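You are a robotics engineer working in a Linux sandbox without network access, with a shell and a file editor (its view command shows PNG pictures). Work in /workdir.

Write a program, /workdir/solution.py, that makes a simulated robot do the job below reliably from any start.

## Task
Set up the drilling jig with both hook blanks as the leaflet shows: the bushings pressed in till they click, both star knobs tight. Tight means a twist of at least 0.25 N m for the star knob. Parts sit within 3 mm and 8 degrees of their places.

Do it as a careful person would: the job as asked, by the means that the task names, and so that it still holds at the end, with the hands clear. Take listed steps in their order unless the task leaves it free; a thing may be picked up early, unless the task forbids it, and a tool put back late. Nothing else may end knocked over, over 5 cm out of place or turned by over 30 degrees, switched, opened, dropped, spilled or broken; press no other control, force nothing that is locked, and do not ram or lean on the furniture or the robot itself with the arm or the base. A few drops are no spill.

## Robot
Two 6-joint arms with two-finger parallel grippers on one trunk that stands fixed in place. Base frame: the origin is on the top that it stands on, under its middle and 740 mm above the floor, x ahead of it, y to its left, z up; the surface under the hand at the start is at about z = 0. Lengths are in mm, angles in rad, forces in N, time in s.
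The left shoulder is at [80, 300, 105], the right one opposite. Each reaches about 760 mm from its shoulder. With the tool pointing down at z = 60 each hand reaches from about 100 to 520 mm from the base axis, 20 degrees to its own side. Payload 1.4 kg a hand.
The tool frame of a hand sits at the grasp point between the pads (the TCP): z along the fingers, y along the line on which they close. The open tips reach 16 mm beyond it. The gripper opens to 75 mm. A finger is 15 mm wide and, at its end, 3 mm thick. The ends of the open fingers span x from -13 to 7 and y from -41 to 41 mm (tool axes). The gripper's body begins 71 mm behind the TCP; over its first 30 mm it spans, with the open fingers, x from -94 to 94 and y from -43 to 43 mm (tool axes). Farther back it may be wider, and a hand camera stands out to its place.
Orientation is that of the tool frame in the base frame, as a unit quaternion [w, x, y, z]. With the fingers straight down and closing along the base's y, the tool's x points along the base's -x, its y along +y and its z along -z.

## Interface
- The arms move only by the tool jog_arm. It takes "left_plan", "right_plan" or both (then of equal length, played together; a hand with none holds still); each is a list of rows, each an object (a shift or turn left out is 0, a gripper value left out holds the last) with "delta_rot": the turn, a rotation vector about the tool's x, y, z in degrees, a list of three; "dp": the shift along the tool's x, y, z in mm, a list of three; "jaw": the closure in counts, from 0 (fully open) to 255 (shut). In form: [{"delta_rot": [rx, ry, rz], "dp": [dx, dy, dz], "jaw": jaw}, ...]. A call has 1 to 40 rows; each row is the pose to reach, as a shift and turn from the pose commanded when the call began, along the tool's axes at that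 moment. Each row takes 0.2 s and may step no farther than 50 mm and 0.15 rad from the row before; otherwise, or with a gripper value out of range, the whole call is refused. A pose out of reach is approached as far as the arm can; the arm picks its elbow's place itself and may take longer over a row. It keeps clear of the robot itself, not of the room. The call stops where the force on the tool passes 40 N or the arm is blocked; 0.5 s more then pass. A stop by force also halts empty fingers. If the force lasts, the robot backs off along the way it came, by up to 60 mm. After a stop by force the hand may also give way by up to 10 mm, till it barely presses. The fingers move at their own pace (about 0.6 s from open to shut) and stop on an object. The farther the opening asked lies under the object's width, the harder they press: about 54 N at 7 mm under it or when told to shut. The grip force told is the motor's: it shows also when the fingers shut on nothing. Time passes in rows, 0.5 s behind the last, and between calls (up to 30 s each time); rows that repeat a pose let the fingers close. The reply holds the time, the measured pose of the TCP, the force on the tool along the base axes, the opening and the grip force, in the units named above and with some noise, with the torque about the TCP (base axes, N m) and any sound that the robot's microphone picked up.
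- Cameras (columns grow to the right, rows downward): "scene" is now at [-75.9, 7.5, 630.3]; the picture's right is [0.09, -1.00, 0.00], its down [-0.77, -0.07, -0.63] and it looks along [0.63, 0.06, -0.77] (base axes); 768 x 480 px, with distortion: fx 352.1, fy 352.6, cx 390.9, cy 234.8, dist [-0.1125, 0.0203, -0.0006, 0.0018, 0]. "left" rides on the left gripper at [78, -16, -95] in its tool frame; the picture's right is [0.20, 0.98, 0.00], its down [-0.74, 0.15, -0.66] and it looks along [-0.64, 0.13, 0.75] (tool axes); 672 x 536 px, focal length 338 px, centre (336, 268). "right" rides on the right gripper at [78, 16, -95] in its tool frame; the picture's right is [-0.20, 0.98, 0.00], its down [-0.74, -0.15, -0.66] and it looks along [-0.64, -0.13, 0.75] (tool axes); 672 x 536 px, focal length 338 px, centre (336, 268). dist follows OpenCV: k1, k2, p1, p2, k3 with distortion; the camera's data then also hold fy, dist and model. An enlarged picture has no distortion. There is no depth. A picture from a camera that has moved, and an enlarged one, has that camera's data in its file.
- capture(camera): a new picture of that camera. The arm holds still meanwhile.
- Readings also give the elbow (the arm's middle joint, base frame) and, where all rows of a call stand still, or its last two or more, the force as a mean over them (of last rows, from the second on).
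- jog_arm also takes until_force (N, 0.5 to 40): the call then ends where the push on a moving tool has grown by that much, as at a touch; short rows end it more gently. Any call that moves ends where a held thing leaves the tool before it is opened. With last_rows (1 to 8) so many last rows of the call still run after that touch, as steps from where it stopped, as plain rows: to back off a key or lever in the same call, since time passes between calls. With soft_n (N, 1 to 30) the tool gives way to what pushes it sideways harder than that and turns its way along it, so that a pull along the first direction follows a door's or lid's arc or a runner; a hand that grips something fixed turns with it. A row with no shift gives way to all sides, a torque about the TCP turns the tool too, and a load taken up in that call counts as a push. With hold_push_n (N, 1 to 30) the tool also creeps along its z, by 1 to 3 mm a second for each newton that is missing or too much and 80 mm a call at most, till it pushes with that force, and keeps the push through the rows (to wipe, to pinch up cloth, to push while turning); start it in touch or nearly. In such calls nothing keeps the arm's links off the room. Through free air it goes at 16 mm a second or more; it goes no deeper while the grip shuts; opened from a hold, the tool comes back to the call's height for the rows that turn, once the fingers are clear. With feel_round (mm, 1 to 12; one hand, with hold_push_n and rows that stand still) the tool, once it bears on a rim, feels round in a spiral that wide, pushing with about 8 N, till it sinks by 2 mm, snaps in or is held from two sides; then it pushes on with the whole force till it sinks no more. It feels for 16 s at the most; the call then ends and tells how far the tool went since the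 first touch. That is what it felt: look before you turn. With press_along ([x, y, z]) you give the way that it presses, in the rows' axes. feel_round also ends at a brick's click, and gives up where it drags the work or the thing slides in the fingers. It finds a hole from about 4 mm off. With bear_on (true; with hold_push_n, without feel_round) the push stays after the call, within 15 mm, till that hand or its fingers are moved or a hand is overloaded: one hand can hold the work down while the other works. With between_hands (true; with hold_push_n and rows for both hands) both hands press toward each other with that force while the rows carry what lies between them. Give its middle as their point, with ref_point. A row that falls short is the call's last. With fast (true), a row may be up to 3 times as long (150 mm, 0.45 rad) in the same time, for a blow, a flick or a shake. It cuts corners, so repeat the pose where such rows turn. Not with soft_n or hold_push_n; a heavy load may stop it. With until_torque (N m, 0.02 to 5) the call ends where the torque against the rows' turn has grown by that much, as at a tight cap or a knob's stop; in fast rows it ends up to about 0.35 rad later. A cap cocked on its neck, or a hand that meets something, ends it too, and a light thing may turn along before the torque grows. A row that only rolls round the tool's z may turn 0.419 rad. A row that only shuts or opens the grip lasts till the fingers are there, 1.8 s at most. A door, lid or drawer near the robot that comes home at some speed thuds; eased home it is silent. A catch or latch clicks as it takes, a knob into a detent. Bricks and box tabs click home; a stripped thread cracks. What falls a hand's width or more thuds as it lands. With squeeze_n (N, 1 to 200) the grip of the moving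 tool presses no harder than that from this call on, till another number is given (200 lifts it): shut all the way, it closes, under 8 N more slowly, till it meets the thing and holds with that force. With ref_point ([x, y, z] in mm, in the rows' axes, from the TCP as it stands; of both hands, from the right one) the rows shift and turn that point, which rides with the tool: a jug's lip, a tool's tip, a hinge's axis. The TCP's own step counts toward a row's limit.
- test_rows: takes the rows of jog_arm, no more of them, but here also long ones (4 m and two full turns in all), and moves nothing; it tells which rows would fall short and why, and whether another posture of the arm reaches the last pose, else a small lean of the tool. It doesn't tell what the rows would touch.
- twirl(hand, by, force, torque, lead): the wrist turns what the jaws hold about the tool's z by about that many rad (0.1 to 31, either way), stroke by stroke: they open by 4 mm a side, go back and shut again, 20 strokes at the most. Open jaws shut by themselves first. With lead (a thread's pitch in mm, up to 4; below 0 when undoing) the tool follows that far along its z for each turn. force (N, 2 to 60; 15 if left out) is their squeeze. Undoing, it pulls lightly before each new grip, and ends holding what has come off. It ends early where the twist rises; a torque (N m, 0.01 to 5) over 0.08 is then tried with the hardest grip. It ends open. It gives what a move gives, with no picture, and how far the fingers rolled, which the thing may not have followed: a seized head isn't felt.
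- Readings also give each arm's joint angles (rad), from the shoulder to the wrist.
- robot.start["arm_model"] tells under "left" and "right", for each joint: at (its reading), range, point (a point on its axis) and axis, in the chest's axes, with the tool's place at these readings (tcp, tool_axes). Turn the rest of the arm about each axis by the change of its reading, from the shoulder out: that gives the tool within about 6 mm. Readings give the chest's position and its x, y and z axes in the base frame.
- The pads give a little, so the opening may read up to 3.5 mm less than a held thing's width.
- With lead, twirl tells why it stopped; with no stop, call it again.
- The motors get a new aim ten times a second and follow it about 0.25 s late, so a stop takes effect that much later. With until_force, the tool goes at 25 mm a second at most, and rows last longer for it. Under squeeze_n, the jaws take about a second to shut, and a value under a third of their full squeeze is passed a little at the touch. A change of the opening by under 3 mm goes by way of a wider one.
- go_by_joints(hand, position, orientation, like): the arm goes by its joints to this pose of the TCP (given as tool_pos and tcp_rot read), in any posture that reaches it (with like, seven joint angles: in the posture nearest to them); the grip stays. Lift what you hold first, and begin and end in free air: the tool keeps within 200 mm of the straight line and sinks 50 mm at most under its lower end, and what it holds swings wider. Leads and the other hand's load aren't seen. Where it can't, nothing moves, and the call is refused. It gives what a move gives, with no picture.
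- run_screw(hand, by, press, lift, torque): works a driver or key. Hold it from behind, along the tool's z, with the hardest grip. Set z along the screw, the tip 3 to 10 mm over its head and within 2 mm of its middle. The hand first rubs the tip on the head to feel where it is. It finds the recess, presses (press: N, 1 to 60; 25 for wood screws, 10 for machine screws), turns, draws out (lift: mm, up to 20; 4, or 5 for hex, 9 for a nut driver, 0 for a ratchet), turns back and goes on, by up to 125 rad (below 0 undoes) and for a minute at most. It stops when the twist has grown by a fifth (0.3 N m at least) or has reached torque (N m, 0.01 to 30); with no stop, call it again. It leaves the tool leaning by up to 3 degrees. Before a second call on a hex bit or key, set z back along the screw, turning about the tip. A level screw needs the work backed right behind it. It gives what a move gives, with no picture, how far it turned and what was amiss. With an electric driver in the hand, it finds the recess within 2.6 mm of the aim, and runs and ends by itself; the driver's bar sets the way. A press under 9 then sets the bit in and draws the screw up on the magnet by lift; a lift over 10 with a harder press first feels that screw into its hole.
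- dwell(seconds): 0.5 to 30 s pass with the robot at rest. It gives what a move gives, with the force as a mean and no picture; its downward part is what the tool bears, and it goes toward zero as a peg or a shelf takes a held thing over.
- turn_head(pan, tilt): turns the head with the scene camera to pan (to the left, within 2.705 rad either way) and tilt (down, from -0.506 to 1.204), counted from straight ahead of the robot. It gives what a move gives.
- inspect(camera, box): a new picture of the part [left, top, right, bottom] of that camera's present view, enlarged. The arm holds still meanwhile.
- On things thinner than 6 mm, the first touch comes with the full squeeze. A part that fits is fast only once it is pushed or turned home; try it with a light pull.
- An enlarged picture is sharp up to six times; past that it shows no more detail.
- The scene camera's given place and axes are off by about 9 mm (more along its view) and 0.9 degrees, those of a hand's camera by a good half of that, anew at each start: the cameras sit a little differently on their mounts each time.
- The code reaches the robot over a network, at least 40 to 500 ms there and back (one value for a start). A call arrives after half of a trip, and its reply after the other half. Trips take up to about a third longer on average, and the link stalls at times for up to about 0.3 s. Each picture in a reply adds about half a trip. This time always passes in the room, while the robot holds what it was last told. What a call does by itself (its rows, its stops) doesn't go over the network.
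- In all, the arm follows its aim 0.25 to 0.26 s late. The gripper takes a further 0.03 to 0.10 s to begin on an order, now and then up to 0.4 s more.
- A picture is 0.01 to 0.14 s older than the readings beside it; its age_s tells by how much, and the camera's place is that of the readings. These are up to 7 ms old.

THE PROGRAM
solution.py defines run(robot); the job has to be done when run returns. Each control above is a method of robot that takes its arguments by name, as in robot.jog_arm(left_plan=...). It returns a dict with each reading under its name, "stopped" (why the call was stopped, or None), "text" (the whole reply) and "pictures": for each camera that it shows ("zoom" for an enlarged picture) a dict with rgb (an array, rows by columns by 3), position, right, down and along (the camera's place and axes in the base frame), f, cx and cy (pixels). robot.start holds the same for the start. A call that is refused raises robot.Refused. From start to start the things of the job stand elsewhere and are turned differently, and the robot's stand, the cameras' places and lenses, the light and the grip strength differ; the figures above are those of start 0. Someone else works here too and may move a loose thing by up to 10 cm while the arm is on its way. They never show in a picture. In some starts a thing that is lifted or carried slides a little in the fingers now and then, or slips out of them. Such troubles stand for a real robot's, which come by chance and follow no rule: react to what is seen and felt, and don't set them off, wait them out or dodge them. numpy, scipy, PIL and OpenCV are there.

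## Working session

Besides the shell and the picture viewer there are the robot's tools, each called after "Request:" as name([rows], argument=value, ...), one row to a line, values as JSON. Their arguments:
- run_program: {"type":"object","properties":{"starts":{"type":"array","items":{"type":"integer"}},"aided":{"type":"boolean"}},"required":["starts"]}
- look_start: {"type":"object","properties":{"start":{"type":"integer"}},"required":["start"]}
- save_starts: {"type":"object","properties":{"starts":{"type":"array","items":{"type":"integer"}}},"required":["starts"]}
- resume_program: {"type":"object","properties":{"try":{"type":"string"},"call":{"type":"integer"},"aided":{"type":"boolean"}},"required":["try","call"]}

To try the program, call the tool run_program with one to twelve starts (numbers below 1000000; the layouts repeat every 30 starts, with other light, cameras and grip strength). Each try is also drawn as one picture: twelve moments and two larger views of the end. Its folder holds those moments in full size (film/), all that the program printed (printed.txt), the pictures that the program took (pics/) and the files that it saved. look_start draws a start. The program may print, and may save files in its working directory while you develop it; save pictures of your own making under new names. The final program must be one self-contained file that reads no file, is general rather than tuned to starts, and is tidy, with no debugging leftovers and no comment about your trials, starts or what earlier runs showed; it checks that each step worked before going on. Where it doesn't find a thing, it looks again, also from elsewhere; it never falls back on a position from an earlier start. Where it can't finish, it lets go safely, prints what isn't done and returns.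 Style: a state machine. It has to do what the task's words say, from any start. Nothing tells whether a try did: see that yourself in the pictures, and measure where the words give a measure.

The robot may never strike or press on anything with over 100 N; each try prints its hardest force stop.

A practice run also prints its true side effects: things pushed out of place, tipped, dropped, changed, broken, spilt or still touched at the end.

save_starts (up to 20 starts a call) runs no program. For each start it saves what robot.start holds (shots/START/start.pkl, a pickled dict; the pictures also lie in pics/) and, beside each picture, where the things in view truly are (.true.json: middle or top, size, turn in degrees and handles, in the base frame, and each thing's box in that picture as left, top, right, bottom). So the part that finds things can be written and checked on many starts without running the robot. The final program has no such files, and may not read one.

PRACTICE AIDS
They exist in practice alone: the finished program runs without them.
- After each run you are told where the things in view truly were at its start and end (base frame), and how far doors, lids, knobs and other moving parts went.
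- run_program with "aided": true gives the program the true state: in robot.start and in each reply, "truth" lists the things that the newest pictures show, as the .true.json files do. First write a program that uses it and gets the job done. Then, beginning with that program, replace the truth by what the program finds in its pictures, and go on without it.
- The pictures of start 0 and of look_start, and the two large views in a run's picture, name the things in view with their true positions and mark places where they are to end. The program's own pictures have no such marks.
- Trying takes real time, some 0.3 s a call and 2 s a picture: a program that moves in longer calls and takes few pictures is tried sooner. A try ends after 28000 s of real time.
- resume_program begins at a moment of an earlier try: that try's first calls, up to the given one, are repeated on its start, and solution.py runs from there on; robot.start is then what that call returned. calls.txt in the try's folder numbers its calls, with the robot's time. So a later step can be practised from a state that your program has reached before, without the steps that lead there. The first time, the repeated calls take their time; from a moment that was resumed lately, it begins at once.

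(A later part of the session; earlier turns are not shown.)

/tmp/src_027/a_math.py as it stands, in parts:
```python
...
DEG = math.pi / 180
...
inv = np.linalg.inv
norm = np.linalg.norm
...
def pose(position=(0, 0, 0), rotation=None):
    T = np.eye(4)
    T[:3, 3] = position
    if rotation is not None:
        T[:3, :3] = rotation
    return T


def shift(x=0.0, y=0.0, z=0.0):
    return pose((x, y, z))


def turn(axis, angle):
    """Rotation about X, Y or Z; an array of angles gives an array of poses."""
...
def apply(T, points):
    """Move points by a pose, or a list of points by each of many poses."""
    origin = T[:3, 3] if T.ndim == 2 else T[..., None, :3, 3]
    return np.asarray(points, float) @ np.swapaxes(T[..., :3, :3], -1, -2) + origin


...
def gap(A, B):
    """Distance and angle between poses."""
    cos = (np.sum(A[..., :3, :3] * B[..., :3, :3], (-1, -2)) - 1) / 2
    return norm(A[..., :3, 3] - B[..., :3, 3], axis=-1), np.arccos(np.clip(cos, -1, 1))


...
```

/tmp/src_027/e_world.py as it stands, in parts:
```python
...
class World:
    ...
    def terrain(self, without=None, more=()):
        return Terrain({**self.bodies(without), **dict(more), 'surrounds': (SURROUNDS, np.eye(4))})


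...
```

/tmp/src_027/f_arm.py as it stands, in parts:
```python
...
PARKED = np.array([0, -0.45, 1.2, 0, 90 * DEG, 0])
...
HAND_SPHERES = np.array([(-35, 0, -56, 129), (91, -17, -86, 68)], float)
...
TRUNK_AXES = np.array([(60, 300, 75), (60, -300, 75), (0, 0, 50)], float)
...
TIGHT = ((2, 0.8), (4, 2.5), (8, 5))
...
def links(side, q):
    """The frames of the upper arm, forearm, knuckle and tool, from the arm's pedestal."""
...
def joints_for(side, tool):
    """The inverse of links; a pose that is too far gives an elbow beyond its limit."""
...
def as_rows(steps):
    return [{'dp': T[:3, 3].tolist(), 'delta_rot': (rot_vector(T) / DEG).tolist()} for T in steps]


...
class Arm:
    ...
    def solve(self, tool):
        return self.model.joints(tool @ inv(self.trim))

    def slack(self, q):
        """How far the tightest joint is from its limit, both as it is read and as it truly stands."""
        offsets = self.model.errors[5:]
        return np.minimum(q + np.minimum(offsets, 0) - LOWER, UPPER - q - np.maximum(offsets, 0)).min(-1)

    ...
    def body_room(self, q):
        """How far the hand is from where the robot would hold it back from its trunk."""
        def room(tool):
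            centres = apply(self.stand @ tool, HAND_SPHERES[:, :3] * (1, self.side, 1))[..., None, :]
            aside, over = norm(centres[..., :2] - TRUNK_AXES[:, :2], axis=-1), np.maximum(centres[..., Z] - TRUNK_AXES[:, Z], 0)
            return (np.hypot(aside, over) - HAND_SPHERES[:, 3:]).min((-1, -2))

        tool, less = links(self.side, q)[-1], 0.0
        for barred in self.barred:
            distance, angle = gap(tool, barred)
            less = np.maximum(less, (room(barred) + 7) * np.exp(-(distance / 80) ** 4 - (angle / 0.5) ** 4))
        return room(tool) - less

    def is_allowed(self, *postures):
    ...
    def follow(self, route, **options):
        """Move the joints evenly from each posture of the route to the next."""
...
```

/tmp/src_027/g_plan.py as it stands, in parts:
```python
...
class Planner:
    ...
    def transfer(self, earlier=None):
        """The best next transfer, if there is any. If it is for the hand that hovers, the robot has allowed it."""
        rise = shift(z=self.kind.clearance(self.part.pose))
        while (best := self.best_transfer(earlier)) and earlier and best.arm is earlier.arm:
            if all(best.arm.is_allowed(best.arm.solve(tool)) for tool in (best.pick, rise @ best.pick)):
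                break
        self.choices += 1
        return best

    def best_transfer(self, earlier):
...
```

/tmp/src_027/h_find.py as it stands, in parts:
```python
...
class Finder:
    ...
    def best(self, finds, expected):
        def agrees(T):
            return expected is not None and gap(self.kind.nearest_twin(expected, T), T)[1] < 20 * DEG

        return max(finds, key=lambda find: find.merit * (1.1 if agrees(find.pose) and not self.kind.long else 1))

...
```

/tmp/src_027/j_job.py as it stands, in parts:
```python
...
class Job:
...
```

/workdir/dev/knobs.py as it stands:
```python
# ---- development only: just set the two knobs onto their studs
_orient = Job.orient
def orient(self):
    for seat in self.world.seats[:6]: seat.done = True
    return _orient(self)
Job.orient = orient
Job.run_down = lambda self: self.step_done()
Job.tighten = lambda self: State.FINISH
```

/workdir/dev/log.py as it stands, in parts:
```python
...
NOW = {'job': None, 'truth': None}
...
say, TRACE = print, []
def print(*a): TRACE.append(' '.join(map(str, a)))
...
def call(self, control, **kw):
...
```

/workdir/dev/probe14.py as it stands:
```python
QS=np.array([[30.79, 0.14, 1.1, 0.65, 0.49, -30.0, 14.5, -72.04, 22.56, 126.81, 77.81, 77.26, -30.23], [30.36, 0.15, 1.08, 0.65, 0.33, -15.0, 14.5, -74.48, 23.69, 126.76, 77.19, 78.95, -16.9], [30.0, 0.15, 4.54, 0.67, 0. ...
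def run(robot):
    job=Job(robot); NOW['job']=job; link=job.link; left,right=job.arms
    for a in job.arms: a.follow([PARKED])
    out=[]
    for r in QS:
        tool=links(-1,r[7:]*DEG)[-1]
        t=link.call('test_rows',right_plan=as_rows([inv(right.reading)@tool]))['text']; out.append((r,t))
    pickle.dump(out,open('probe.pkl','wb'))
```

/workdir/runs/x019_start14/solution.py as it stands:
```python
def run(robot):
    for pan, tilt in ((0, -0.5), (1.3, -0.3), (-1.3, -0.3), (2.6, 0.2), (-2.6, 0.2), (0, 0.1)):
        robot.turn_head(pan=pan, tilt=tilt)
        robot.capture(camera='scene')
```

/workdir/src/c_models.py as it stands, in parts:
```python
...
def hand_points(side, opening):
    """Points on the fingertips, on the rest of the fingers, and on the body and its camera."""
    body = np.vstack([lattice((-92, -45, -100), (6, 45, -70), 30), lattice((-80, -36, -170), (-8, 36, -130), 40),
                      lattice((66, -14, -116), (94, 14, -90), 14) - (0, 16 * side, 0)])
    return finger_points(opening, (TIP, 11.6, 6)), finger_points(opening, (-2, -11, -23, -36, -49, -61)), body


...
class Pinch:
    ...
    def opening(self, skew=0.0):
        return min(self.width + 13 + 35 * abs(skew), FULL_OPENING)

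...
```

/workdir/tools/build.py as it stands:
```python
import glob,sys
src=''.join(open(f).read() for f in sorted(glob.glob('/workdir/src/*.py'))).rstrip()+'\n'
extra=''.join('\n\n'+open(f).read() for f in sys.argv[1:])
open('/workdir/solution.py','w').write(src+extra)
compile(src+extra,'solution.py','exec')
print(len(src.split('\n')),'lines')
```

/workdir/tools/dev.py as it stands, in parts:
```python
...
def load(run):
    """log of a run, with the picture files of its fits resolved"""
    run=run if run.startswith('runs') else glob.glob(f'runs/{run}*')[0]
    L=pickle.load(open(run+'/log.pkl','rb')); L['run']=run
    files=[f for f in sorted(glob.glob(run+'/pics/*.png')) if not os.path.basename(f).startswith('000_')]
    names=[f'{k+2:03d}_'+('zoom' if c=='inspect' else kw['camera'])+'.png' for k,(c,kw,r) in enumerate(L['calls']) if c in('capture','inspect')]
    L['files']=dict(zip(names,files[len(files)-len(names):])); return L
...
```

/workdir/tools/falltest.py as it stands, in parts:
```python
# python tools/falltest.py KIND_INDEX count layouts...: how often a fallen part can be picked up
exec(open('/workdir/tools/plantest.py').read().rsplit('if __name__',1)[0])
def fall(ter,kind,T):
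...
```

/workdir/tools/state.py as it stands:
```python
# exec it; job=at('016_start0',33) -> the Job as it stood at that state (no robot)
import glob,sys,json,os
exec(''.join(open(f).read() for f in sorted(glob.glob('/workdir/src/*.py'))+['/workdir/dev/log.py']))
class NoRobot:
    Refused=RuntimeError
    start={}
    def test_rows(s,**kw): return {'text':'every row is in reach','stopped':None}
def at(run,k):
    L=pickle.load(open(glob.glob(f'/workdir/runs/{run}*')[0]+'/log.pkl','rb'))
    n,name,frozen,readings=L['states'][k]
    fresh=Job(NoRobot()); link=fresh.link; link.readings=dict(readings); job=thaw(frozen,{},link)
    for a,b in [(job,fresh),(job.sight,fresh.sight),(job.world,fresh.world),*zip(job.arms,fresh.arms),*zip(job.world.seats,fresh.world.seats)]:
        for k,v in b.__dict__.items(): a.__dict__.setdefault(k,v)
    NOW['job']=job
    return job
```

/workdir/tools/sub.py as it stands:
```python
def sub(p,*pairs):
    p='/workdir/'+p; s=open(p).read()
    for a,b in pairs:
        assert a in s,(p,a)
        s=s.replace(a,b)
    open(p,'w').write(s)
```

```bash
cd /workdir; export OMP_NUM_THREADS=1; cat > /tmp/t14b.py <<'E'
exec(open('/workdir/tools/state.py').read().split("if __name__")[0])
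job=at('029_start74',13); part=job.part; arm=job.arms[1]; kind=KNOB
part.pose[:3,3]=(-137.5,-264.8,21.4)
P=Planner(job.world,job.arms,part,job.seat); arm.barred=[]
rows=[]
for skew in P.SKEWS:
  tools=(part.pose@kind.twins)[:,None]@(P.tools@turn(Z,skew))
  for g,grip in enumerate(kind.grips):
    if not np.isfinite(grip.cost): continue
    T=tools[:,g]; q=arm.solve(T); sl=arm.slack(q); br=arm.body_room(q)
    for k in np.flatnonzero((sl>.05)&(-T[:,2,2]>0.5)):
        tool=T[k]; op=grip.pinch.opening(skew)
        room=min(P.terrain.room(apply(tool,p),*m) for p,m in zip(hand_points(-1,op),TIGHT))
        rows.append((br[k],sl[k],room,-tool[2,2],tool[2,1],skew/DEG,grip.pinch.width,*(q[k]/DEG)))
rows=np.array(rows); qs=np.unique(rows[(rows[:,2]>-.5)&(rows[:,0]>-15)].round(2),axis=0); qs=qs[np.argsort(-qs[:,0])]; say(len(qs),Counter(qs[:,6]))
qs=np.vstack([qs[:50],qs[50:][::max(len(qs[50:])//110,1)]]); say(len(qs))
open('/workdir/dev/probe14.py','w').write('QS=np.array('+repr(qs.tolist())+''')
def run(robot):
    job=Job(robot); NOW['job']=job; link=job.link; left,right=job.arms
    for a in job.arms: a.follow([PARKED])
    right.follow([joints_for(-1,shift(200,-100,100)@turn(Y,math.pi))])
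    out=[]
    for r in QS:
        tool=links(-1,r[7:]*DEG)[-1]
        ask=lambda T: link.call('test_rows',right_plan=as_rows([inv(right.reading)@T]))['text']
        t=[ask(tool)]
        if 'no clear' not in t[0]: t+=[ask(shift(z=30)@tool),ask(tool@shift(z=-40)),ask(shift(-3,3)@tool),ask(shift(-6,6)@tool)]
        out.append((r,t))
    pickle.dump(out,open('probe.pkl','wb'))
''')
E
python /tmp/t14b.py; python tools/build.py dev/log.py dev/probe14.py
```

```text
246 Counter({np.float64(25.0): 134, np.float64(14.5): 93, np.float64(40.0): 19})
246
2268 lines
```

Request:
run_program(starts=[74])

```text
start 74: the program crashed; ended at 15 s after 3 calls; force stops 0; side effects: none; picture: runs/030_start74/film.png
truly, at the start (base frame, mm): red nest plate middle [258.0, 98.0, 23.0], turned 0.0 degrees; guide bar middle [258.0, -282.0, 24.0], turned 0.0 degrees; hook blank middle [134.0, -41.0, 21.0], turned 92.0 degrees; hook blank middle [229.0, 231.0, 21.0], turned -172.0 degrees; drill bushing middle [279.0, -434.0, 20.0], turned -104.0 degrees; drill bushing middle [369.0, -124.0, 20.0], turned 80.0 degrees; star knob middle [248.0, -385.0, 24.0], turned 179.0 degrees; jig base middle [273.0, -102.0, 41.0], turned -90.0 degrees; jig build board middle [258.0, -102.0, 11.0], turned -90.0 degrees
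truly, at the end (base frame, mm): red nest plate middle [258.0, 98.0, 23.0], turned 0.0 degrees; guide bar middle [258.0, -282.0, 24.0], turned 0.0 degrees; hook blank middle [134.0, -41.0, 21.0], turned 92.0 degrees; hook blank middle [229.0, 231.0, 21.0], turned -172.0 degrees; drill bushing middle [279.0, -434.0, 20.0], turned -104.0 degrees; drill bushing middle [369.0, -124.0, 20.0], turned 80.0 degrees; star knob middle [248.0, -385.0, 24.0], turned 179.0 degrees; jig base middle [273.0, -102.0, 41.0], turned -90.0 degrees; drilling jig leaflet middle [516.0, -139.0, 133.0], turned -94.0 degrees; jig build board middle [258.0, -102.0, 11.0], turned -90.0 degrees
Traceback (most recent call last):
  File "solution.py", line 2389, in run
    right.follow([joints_for(-1,shift(200,-100,100)@turn(Y,math.pi))])
    ~~~~~~~~~~~~^^^^^^^^^^^^^^^^^^^^^^^^^^^^^^^^^^^^^^^^^^^^^^^^^^^^^^
  File "solution.py", line 1197, in follow
    self.jog(postures[1:] or postures, **options)
    ~~~~~~~~^^^^^^^^^^^^^^^^^^^^^^^^^^^^^^^^^^^^^
  File "solution.py", line 1099, in jog
    raise Trouble(f'the {self.name} arm was stopped: {stop}')
<run_path>.Trouble: the right arm was stopped: it fell short
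```

```bash
cd /workdir; python - <<'E'
import pickle,re,numpy as np
np.set_printoptions(precision=2,suppress=True,linewidth=200)
out=pickle.load(open('runs/030_start74/probe.pkl','rb'))
print([t[0] for r,t in out if 'no clear' in t[0]][0])
for r,ts in out:
    if len(ts)>1 or r[0]>22: print(r[[0,2,3,4,5,6]],r[7:].round(),['NO' if 'no clear' in t else 'other' if 'short' in t else 'ok' for t in ts])
E
```

```text
Traceback (most recent call last):
  File "<stdin>", line 3, in <module>
FileNotFoundError: [Errno 2] No such file or directory: 'runs/030_start74/probe.pkl'
```

```bash
cd /workdir; export OMP_NUM_THREADS=1; sed -i 's/joints_for(-1,shift(200,-100,100)@turn(Y,math.pi))/joints_for(-1,turn(Z,-.8)@shift(280,0,30)@turn(Y,math.pi))/' /tmp/t14b.py; python /tmp/t14b.py; python tools/build.py dev/log.py dev/probe14.py
```

```text
246 Counter({np.float64(25.0): 134, np.float64(14.5): 93, np.float64(40.0): 19})
246
2268 lines
```

Request:
run_program(starts=[74])

```text
start 74: the program ran to its end; ended at 93 s after 289 calls; force stops 0; side effects: none; picture: runs/031_start74/film.png
truly, at the start (base frame, mm): red nest plate middle [258.0, 98.0, 23.0], turned 0.0 degrees; guide bar middle [258.0, -282.0, 24.0], turned 0.0 degrees; hook blank middle [134.0, -41.0, 21.0], turned 92.0 degrees; hook blank middle [229.0, 231.0, 21.0], turned -172.0 degrees; drill bushing middle [279.0, -434.0, 20.0], turned -104.0 degrees; drill bushing middle [369.0, -124.0, 20.0], turned 80.0 degrees; star knob middle [248.0, -385.0, 24.0], turned 179.0 degrees; jig base middle [273.0, -102.0, 41.0], turned -90.0 degrees; jig build board middle [258.0, -102.0, 11.0], turned -90.0 degrees
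truly, at the end (base frame, mm): red nest plate middle [258.0, 98.0, 23.0], turned 0.0 degrees; guide bar middle [258.0, -282.0, 24.0], turned 0.0 degrees; hook blank middle [134.0, -41.0, 21.0], turned 92.0 degrees; hook blank middle [229.0, 231.0, 21.0], turned -172.0 degrees; drill bushing middle [279.0, -434.0, 20.0], turned -104.0 degrees; drill bushing middle [369.0, -124.0, 20.0], turned 80.0 degrees; star knob middle [248.0, -385.0, 24.0], turned 179.0 degrees; jig base middle [273.0, -102.0, 41.0], turned -90.0 degrees; jig build board middle [258.0, -102.0, 11.0], turned -90.0 degrees; drilling jig leaflet middle [516.0, -139.0, 133.0], turned -94.0 degrees
```

```bash
cd /workdir; python - <<'E'
import pickle,re,numpy as np
np.set_printoptions(precision=2,suppress=True,linewidth=200)
out=pickle.load(open('runs/031_start74/probe.pkl','rb'))
print([t[0] for r,t in out if 'no clear' in t[0]][0])
for r,ts in out:
    if len(ts)>1 or r[0]>25: print(r[[0,2,3,4,5,6]],r[7:].round(),*['NO' if 'no clear' in t else 'other' if 'short' in t else 'ok' for t in ts])
E
```

```text
right hand would fall short: row 1 (row 1: the arm would meet the robot's body; short by 27.0 mm and 0.105 rad; no clear posture reaches the last pose from here; it does with the tool turned by [0.227, -0.314, -0.349] rad about the base axes)
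[ 31.43   1.91   0.65   0.48 -30.    14.5 ] [-72.  23. 127.  78.  77. -30.] ok NO ok ok NO
[ 30.91   2.14   0.65   0.32 -15.    14.5 ] [-74.  24. 127.  77.  79. -16.] NO
[ 30.68   5.36   0.67   0.47 -30.    14.5 ] [-72.  21. 127.  77.  77. -29.] ok NO ok NO NO
[ 30.22   5.53   0.67   0.31 -15.    14.5 ] [-74.  22. 127.  77.  79. -16.] NO
[ 29.88   8.83   0.69   0.47 -30.    14.5 ] [-72.  19. 128.  77.  77. -29.] ok NO ok NO NO
[29.82  1.96  0.63  0.13  0.   14.5 ] [-77.  26. 126.  77.  81.  -3.] NO
[ 29.48   8.92   0.69   0.31 -15.    14.5 ] [-74.  20. 128.  76.  79. -16.] NO
[29.21  5.44  0.65  0.13  0.   14.5 ] [-77.  24. 127.  77.  81.  -3.] NO
[ 29.03  12.3    0.71   0.46 -30.    14.5 ] [-72.  18. 129.  76.  77. -28.] NO
[ 28.68  12.32   0.71   0.3  -15.    14.5 ] [-74.  19. 129.  76.  79. -15.] NO
[28.54  8.92  0.67  0.13  0.   14.5 ] [-77.  22. 128.  76.  81.  -3.] NO
[ 28.13  14.96   0.73   0.45 -30.    14.5 ] [-72.  16. 129.  76.  78. -28.] NO
[ 27.83  15.72   0.73   0.3  -15.    14.5 ] [-74.  17. 129.  75.  79. -15.] NO
[27.82 12.29  0.69  0.13  0.   14.5 ] [-77.  21. 128.  76.  81.  -2.] NO
[27.67  0.08  0.61 -0.08 15.   14.5 ] [-79.  27. 126.  78.  83.  10.] NO
[ 27.18  15.47   0.75   0.44 -30.    14.5 ] [-72.  14. 130.  75.  78. -28.] NO
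[27.1   3.67  0.63 -0.07 15.   14.5 ] [-79.  25. 127.  77.  83.  10.] NO
[27.04 15.53  0.71  0.13  0.   14.5 ] [-77.  19. 129.  75.  81.  -2.] NO
[ 26.92  19.12   0.75   0.29 -15.    14.5 ] [-74.  15. 130.  75.  79. -15.] NO
[26.47  7.04  0.65 -0.07 15.   14.5 ] [-80.  24. 128.  77.  83.  10.] NO
[26.2  16.61  0.73  0.13  0.   14.5 ] [-77.  17. 130.  75.  81.  -2.] NO
[ 26.17  15.98   0.76   0.43 -30.    14.5 ] [-72.  12. 131.  75.  78. -27.] NO
[ 25.97  20.55   0.76   0.29 -15.    14.5 ] [-74.  14. 131.  74.  79. -14.] NO
[25.78 10.4   0.67 -0.07 15.   14.5 ] [-80.  22. 128.  76.  83.  10.] NO
[25.31 17.06  0.75  0.13  0.   14.5 ] [-77.  16. 130.  74.  81.  -2.] NO
[ 25.12  16.49   0.78   0.42 -30.    14.5 ] [-72.  11. 131.  74.  78. -27.] NO
[25.04 11.67  0.69 -0.06 15.   14.5 ] [-80.  20. 129.  76.  83.  11.] NO
[ 22.28   0.76   0.71   0.46 -30.    25.  ] [-70.  18. 131.  73.  76. -27.] ok NO ok NO NO
[12.31 -0.38  0.76  0.13 15.   40.  ] [-24.  14. 135.  71.  98. -23.] ok ok ok ok NO
[10.62  1.42  0.83  0.16 15.   40.  ] [-28.   7. 137.  69.  96. -26.] ok ok ok ok NO
[ 8.15  2.22  0.88  0.19 15.   40.  ] [-32.   0. 139.  68.  93. -30.] ok ok ok ok NO
[ 6.71 -0.43  0.88  0.19 15.   40.  ] [-32.   0. 139.  67.  93. -30.] ok ok ok NO NO
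[ 4.99  2.95  0.92  0.22 15.   40.  ] [-37.  -6. 140.  67.  90. -35.] ok NO ok ok NO
[ 3.79  0.18  0.92  0.22 15.   40.  ] [-37.  -6. 141.  67.  90. -35.] ok NO ok ok NO
```

```bash
cd /workdir; export OMP_NUM_THREADS=1; grep -n "barred" src/*.py | head -20; python - <<'E'
exec(open('tools/sub.py').read())
sub('src/f_arm.py',("""        def room(tool):
            centres = apply(self.stand @ tool, HAND_SPHERES[:, :3] * (1, self.side, 1))[..., None, :]
            aside, over = norm(centres[..., :2] - TRUNK_AXES[:, :2], axis=-1), np.maximum(centres[..., Z] - TRUNK_AXES[:, Z], 0)
            return (np.hypot(aside, over) - HAND_SPHERES[:, 3:]).min((-1, -2))

        tool, less = links(self.side, q)[-1], 0.0
        for barred in self.barred:
            distance, angle = gap(tool, barred)
            less = np.maximum(less, (room(barred) + 7) * np.exp(-(distance / 80) ** 4 - (angle / 0.5) ** 4))
        return room(tool) - less
""","""        tool = links(self.side, q)[-1]
        centres = apply(self.stand @ tool, HAND_SPHERES[:, :3] * (1, self.side, 1))[..., None, :]
        aside, over = norm(centres[..., :2] - TRUNK_AXES[:, :2], axis=-1), np.maximum(centres[..., Z] - TRUNK_AXES[:, Z], 0)
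        room = (np.hypot(aside, over) - HAND_SPHERES[:, 3:]).min((-1, -2))
        for barred in self.barred:
            distance, angle = gap(tool, barred)
            room = np.where((distance < 10) & (angle < 0.1), np.minimum(room, 0), room)
        return room
"""))
sub('src/g_plan.py',("""                break
        self.choices += 1
""","""                break
            best.arm.mishaps.append(best.pick)
        self.choices += 1
"""))
E
python tools/build.py dev/log.py dev/knobs.py
```

```text
src/f_arm.py:146:        self.barred = []            # poses, as they are read, that the robot has found too near its trunk
src/f_arm.py:213:        for barred in self.barred:
src/f_arm.py:214:            distance, angle = gap(tool, barred)
src/f_arm.py:215:            less = np.maximum(less, (room(barred) + 7) * np.exp(-(distance / 80) ** 4 - (angle / 0.5) ** 4))
src/f_arm.py:231:                self.barred.append(tool)
src/f_arm.py:250:                self.barred.append(self.reading)
2267 lines
```

Request:
run_program(starts=[14,44,74,104])

```text
start 14: the program ran to its end; ended at 432 s after 121 calls; force stops 0; side effects: none; picture: runs/032_start14/film.png
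truly, at the start (base frame, mm): red nest plate middle [258.0, 98.0, 23.0], turned 0.0 degrees; guide bar middle [258.0, -282.0, 24.0], turned 0.0 degrees; hook blank middle [134.0, -41.0, 21.0], turned 92.0 degrees; hook blank middle [229.0, 231.0, 21.0], turned -172.0 degrees; drill bushing middle [279.0, -434.0, 20.0], turned -104.0 degrees; drill bushing middle [369.0, -124.0, 20.0], turned 80.0 degrees; star knob middle [248.0, -385.0, 24.0], turned 179.0 degrees; jig base middle [273.0, -102.0, 41.0], turned -90.0 degrees; jig build board middle [258.0, -102.0, 11.0], turned -90.0 degrees
truly, at the end (base frame, mm): red nest plate middle [258.0, 98.0, 23.0], turned 0.0 degrees; guide bar middle [258.0, -282.0, 24.0], turned 0.0 degrees; hook blank middle [134.0, -41.0, 21.0], turned 92.0 degrees; hook blank middle [229.0, 231.0, 21.0], turned -171.0 degrees; drill bushing middle [279.0, -434.0, 20.0], turned -104.0 degrees; star knob middle [121.0, -367.0, 21.0], turned 59.0 degrees; drill bushing middle [369.0, -124.0, 20.0], turned 80.0 degrees; star knob middle [268.0, -4.0, 78.0], turned 154.0 degrees
examine: no hand can get over the star knob / examine: no hand can get over the star knob / examine: no hand can get over the star knob / examine: no hand can get over the star knob / examine: no hand can get over the star knob / examine: no hand can get over the star knob / examine: no hand can get over the star knob / examine: no hand can get over the star knob / examine: no hand can get over the star knob / examine: no hand can get over the star knob / examine: no hand can get over the star knob / examine: no hand can get over the star knob / examine: no hand can get over the star knob / Not done: the left knob is not tight; the right knob is not in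 place.

start 44: the program ran to its end; ended at 439 s after 121 calls; force stops 0; side effects: none; picture: runs/032_start44/film.png
truly, at the start (base frame, mm): red nest plate middle [258.0, 98.0, 23.0], turned 0.0 degrees; guide bar middle [258.0, -282.0, 24.0], turned 0.0 degrees; hook blank middle [134.0, -41.0, 21.0], turned 92.0 degrees; hook blank middle [229.0, 231.0, 21.0], turned -172.0 degrees; drill bushing middle [279.0, -434.0, 20.0], turned -104.0 degrees; drill bushing middle [369.0, -124.0, 20.0], turned 80.0 degrees; star knob middle [248.0, -385.0, 24.0], turned 179.0 degrees; jig base middle [273.0, -102.0, 41.0], turned -90.0 degrees; jig build board middle [258.0, -102.0, 11.0], turned -90.0 degrees
truly, at the end (base frame, mm): red nest plate middle [258.0, 98.0, 23.0], turned 0.0 degrees; guide bar middle [258.0, -282.0, 24.0], turned 0.0 degrees; hook blank middle [134.0, -41.0, 21.0], turned 92.0 degrees; hook blank middle [229.0, 231.0, 21.0], turned -171.0 degrees; drill bushing middle [279.0, -434.0, 20.0], turned -104.0 degrees; star knob middle [121.0, -367.0, 21.0], turned 59.0 degrees; drill bushing middle [369.0, -124.0, 20.0], turned 80.0 degrees; star knob middle [268.0, -3.0, 78.0], turned 154.0 degrees
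examine: no hand can get over the star knob / examine: no hand can get over the star knob / examine: no hand can get over the star knob / examine: no hand can get over the star knob / examine: no hand can get over the star knob / examine: no hand can get over the star knob / examine: no hand can get over the star knob / examine: no hand can get over the star knob / examine: no hand can get over the star knob / examine: no hand can get over the star knob / examine: no hand can get over the star knob / examine: no hand can get over the star knob / examine: no hand can get over the star knob / Not done: the left knob is not tight; the right knob is not in place.

start 74: the program ran to its end; ended at 402 s after 125 calls; force stops 0; side effects: none; picture: runs/032_start74/film.png
truly, at the start (base frame, mm): red nest plate middle [258.0, 98.0, 23.0], turned 0.0 degrees; guide bar middle [258.0, -282.0, 24.0], turned 0.0 degrees; hook blank middle [134.0, -41.0, 21.0], turned 92.0 degrees; hook blank middle [229.0, 231.0, 21.0], turned -172.0 degrees; drill bushing middle [279.0, -434.0, 20.0], turned -104.0 degrees; drill bushing middle [369.0, -124.0, 20.0], turned 80.0 degrees; star knob middle [248.0, -385.0, 24.0], turned 179.0 degrees; jig base middle [273.0, -102.0, 41.0], turned -90.0 degrees; jig build board middle [258.0, -102.0, 11.0], turned -90.0 degrees
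truly, at the end (base frame, mm): red nest plate middle [258.0, 98.0, 23.0], turned 0.0 degrees; guide bar middle [258.0, -282.0, 24.0], turned 0.0 degrees; hook blank middle [134.0, -41.0, 21.0], turned 92.0 degrees; hook blank middle [229.0, 231.0, 21.0], turned -171.0 degrees; drill bushing middle [279.0, -434.0, 20.0], turned -104.0 degrees; star knob middle [121.0, -367.0, 21.0], turned 59.0 degrees; drill bushing middle [369.0, -124.0, 20.0], turned 80.0 degrees; star knob middle [268.0, -3.0, 78.0], turned 155.0 degrees
examine: no hand can get over the star knob / examine: no hand can get over the star knob / examine: no hand can get over the star knob / examine: no hand can get over the star knob / examine: no hand can get over the star knob / examine: no hand can get over the star knob / examine: no hand can get over the star knob / examine: no hand can get over the star knob / examine: no hand can get over the star knob / examine: no hand can get over the star knob / examine: no hand can get over the star knob / examine: no hand can get over the star knob / examine: no hand can get over the star knob / Not done: the left knob is not tight; the right knob is not in place.

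start 104: the program ran to its end; ended at 450 s after 119 calls; force stops 0; side effects: none; picture: runs/032_start104/film.png
truly, at the start (base frame, mm): red nest plate middle [258.0, 98.0, 23.0], turned 0.0 degrees; guide bar middle [258.0, -282.0, 24.0], turned 0.0 degrees; hook blank middle [134.0, -41.0, 21.0], turned 92.0 degrees; hook blank middle [229.0, 231.0, 21.0], turned -172.0 degrees; drill bushing middle [279.0, -434.0, 20.0], turned -104.0 degrees; drill bushing middle [369.0, -124.0, 20.0], turned 80.0 degrees; star knob middle [248.0, -385.0, 24.0], turned 179.0 degrees; jig base middle [273.0, -102.0, 41.0], turned -90.0 degrees; jig build board middle [258.0, -102.0, 11.0], turned -90.0 degrees
truly, at the end (base frame, mm): red nest plate middle [258.0, 98.0, 23.0], turned 0.0 degrees; guide bar middle [258.0, -282.0, 24.0], turned 0.0 degrees; hook blank middle [134.0, -41.0, 21.0], turned 92.0 degrees; hook blank middle [229.0, 231.0, 21.0], turned -171.0 degrees; drill bushing middle [279.0, -434.0, 20.0], turned -104.0 degrees; star knob middle [121.0, -367.0, 21.0], turned 59.0 degrees; drill bushing middle [369.0, -124.0, 20.0], turned 80.0 degrees; star knob middle [268.0, -3.0, 78.0], turned 154.0 degrees
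examine: no hand can get over the star knob / examine: no hand can get over the star knob / examine: no hand can get over the star knob / examine: no hand can get over the star knob / examine: no hand can get over the star knob / examine: no hand can get over the star knob / examine: no hand can get over the star knob / examine: no hand can get over the star knob / examine: no hand can get over the star knob / examine: no hand can get over the star knob / examine: no hand can get over the star knob / examine: no hand can get over the star knob / examine: no hand can get over the star knob / Not done: the left knob is not tight; the right knob is not in place.
```

```bash
cd /workdir; for r in 44 104; do echo "--- $r"; awk '/SEARCH/{f=1} f' runs/032_start$r/trace.txt | grep -v ' base sup\|board sup' | sed -E "s/ +/ /g; s/right hand would fall short: row 1 \(row 1://; s/every row is in reach ... every row is in reach/OK/; s/the arm would mee.*/NO/" | cut -c1-150 | awk '/examine: no hand/{c++} c<1' | head -42; done
```

```text
--- 44
== [10] call 43 t96 SEARCH right knob 
 #44 t100.3 jog_a r n15 tool [ -41.51 -305.13 191.5 ] F [0.0, -0.1, 0.9] Tz -0.03 w 53.4 0.1 
 find17 046_right.png star knob black 0.0s
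 #46 t105.4 jog_a r n20 tool [ -44.91 -307.29 188.6 ] F [-0.7, 1.0, -0.3] Tz 0.05 w 53.4 0.1 
 find18 048_right.png star knob black 1.5s | 0.68 [-134.2 -263.6 28.6] t101 y54
== [11] call 47 t105 CHOOSE right knob 
== [12] call 47 t105 APPROACH right knob right lean -26 skew 0 pinch (0, 0, 5) 1 GROUND
 #48 test  NO
 #49 test OK
 #50 test OK
 #51 t118.5 jog_a r n17 tool [-104.47 -293.2 102.29] F [-0.8, -0.4, 0.2] Tz 0.0 w 53.4 0.1 
 find19 053_right.png star knob black 2.0s | 0.68 [-137.6 -264.6 21.3] t98 y63
 find20 054_zoom.png star knob black 2.5s | 0.68 [-137.7 -264.9 21.4] t98 y60
 misfit [252.5 -12.3]
 #54 test  NO
 #55 test  NO
 #56 test  NO
 #57 test  NO
 #58 test  NO
 #59 test  NO
 #60 test  NO
 #61 test  NO
 #62 test  NO
 #63 test  NO
 #64 test  NO
 #65 test  NO
 #66 test  NO
 #67 test  NO
 #68 test  NO
 #69 test  NO
 #70 test  NO
 #71 test  NO
 #72 test  NO
 #73 test  NO
 #74 test  NO
 #75 test  NO
 #76 test  NO
 #77 test  NO
 #78 test  NO
 #79 test  NO
== [13] call 79 t118 EXAMINE right knob 
--- 104
== [10] call 43 t104 SEARCH right knob 
 #44 t109.3 jog_a r n15 tool [ -40.91 -307.24 191.99] F [1.4, -0.4, 1.1] Tz -0.01 w 53.3 0.2 
 find17 046_right.png star knob black 0.0s
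 #46 t114.9 jog_a r n20 tool [ -43.9 -308.51 190.62] F [0.3, 0.5, 0.4] Tz -0.02 w 53.3 0.0 
 find18 048_right.png star knob black 1.5s | 0.63 [-131.2 -262.8 33.4] t119 y27
 find19 049_zoom.png star knob black 2.6s | 0.57 [-133.2 -263.3 30.8] t102 y-77
== [11] call 48 t115 CHOOSE right knob 
== [12] call 48 t115 APPROACH right knob right lean -23 skew 0 pinch (0, 0, 5) 1 GROUND
 #49 test OK
 #50 t131.9 jog_a r n20 tool [-127.68 -263.64 105.92] F [0.5, 0.7, 1.4] Tz -0.01 w 53.3 0.1 
 find20 052_right.png star knob black 2.1s | 0.43 [-137.1 -264.5 22.1] t103 y33
 find21 053_zoom.png star knob black 2.5s | 0.53 [-137.7 -264.4 21.4] t100 y-77
 misfit [257.2 -7.6]
 #53 test  NO
 #54 test  NO
 #55 test  NO
 #56 test  NO
 #57 test  NO
 #58 test  NO
 #59 test  NO
 #60 test  NO
 #61 test  NO
 #62 test  NO
 #63 test  NO
 #64 test  NO
 #65 test  NO
 #66 test  NO
 #67 test  NO
 #68 test  NO
 #69 test  NO
 #70 test  NO
 #71 test  NO
 #72 test  NO
 #73 test  NO
 #74 test  NO
 #75 test  NO
 #76 test  NO
 #77 test  NO
== [13] call 77 t132 EXAMINE right knob 
```

```bash
cd /workdir; ls; wc -l src/*.py
```

```text
dev
exp
pics
runs
shots
solution.py
src
src_old
start0
tools
view
   109 src/a_math.py
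   122 src/b_shape.py
   265 src/c_models.py
   270 src/d_vision.py
    77 src/e_world.py
   354 src/f_arm.py
   207 src/g_plan.py
   178 src/h_find.py
   185 src/i_sight.py
   499 src/j_job.py
  2266 total
```

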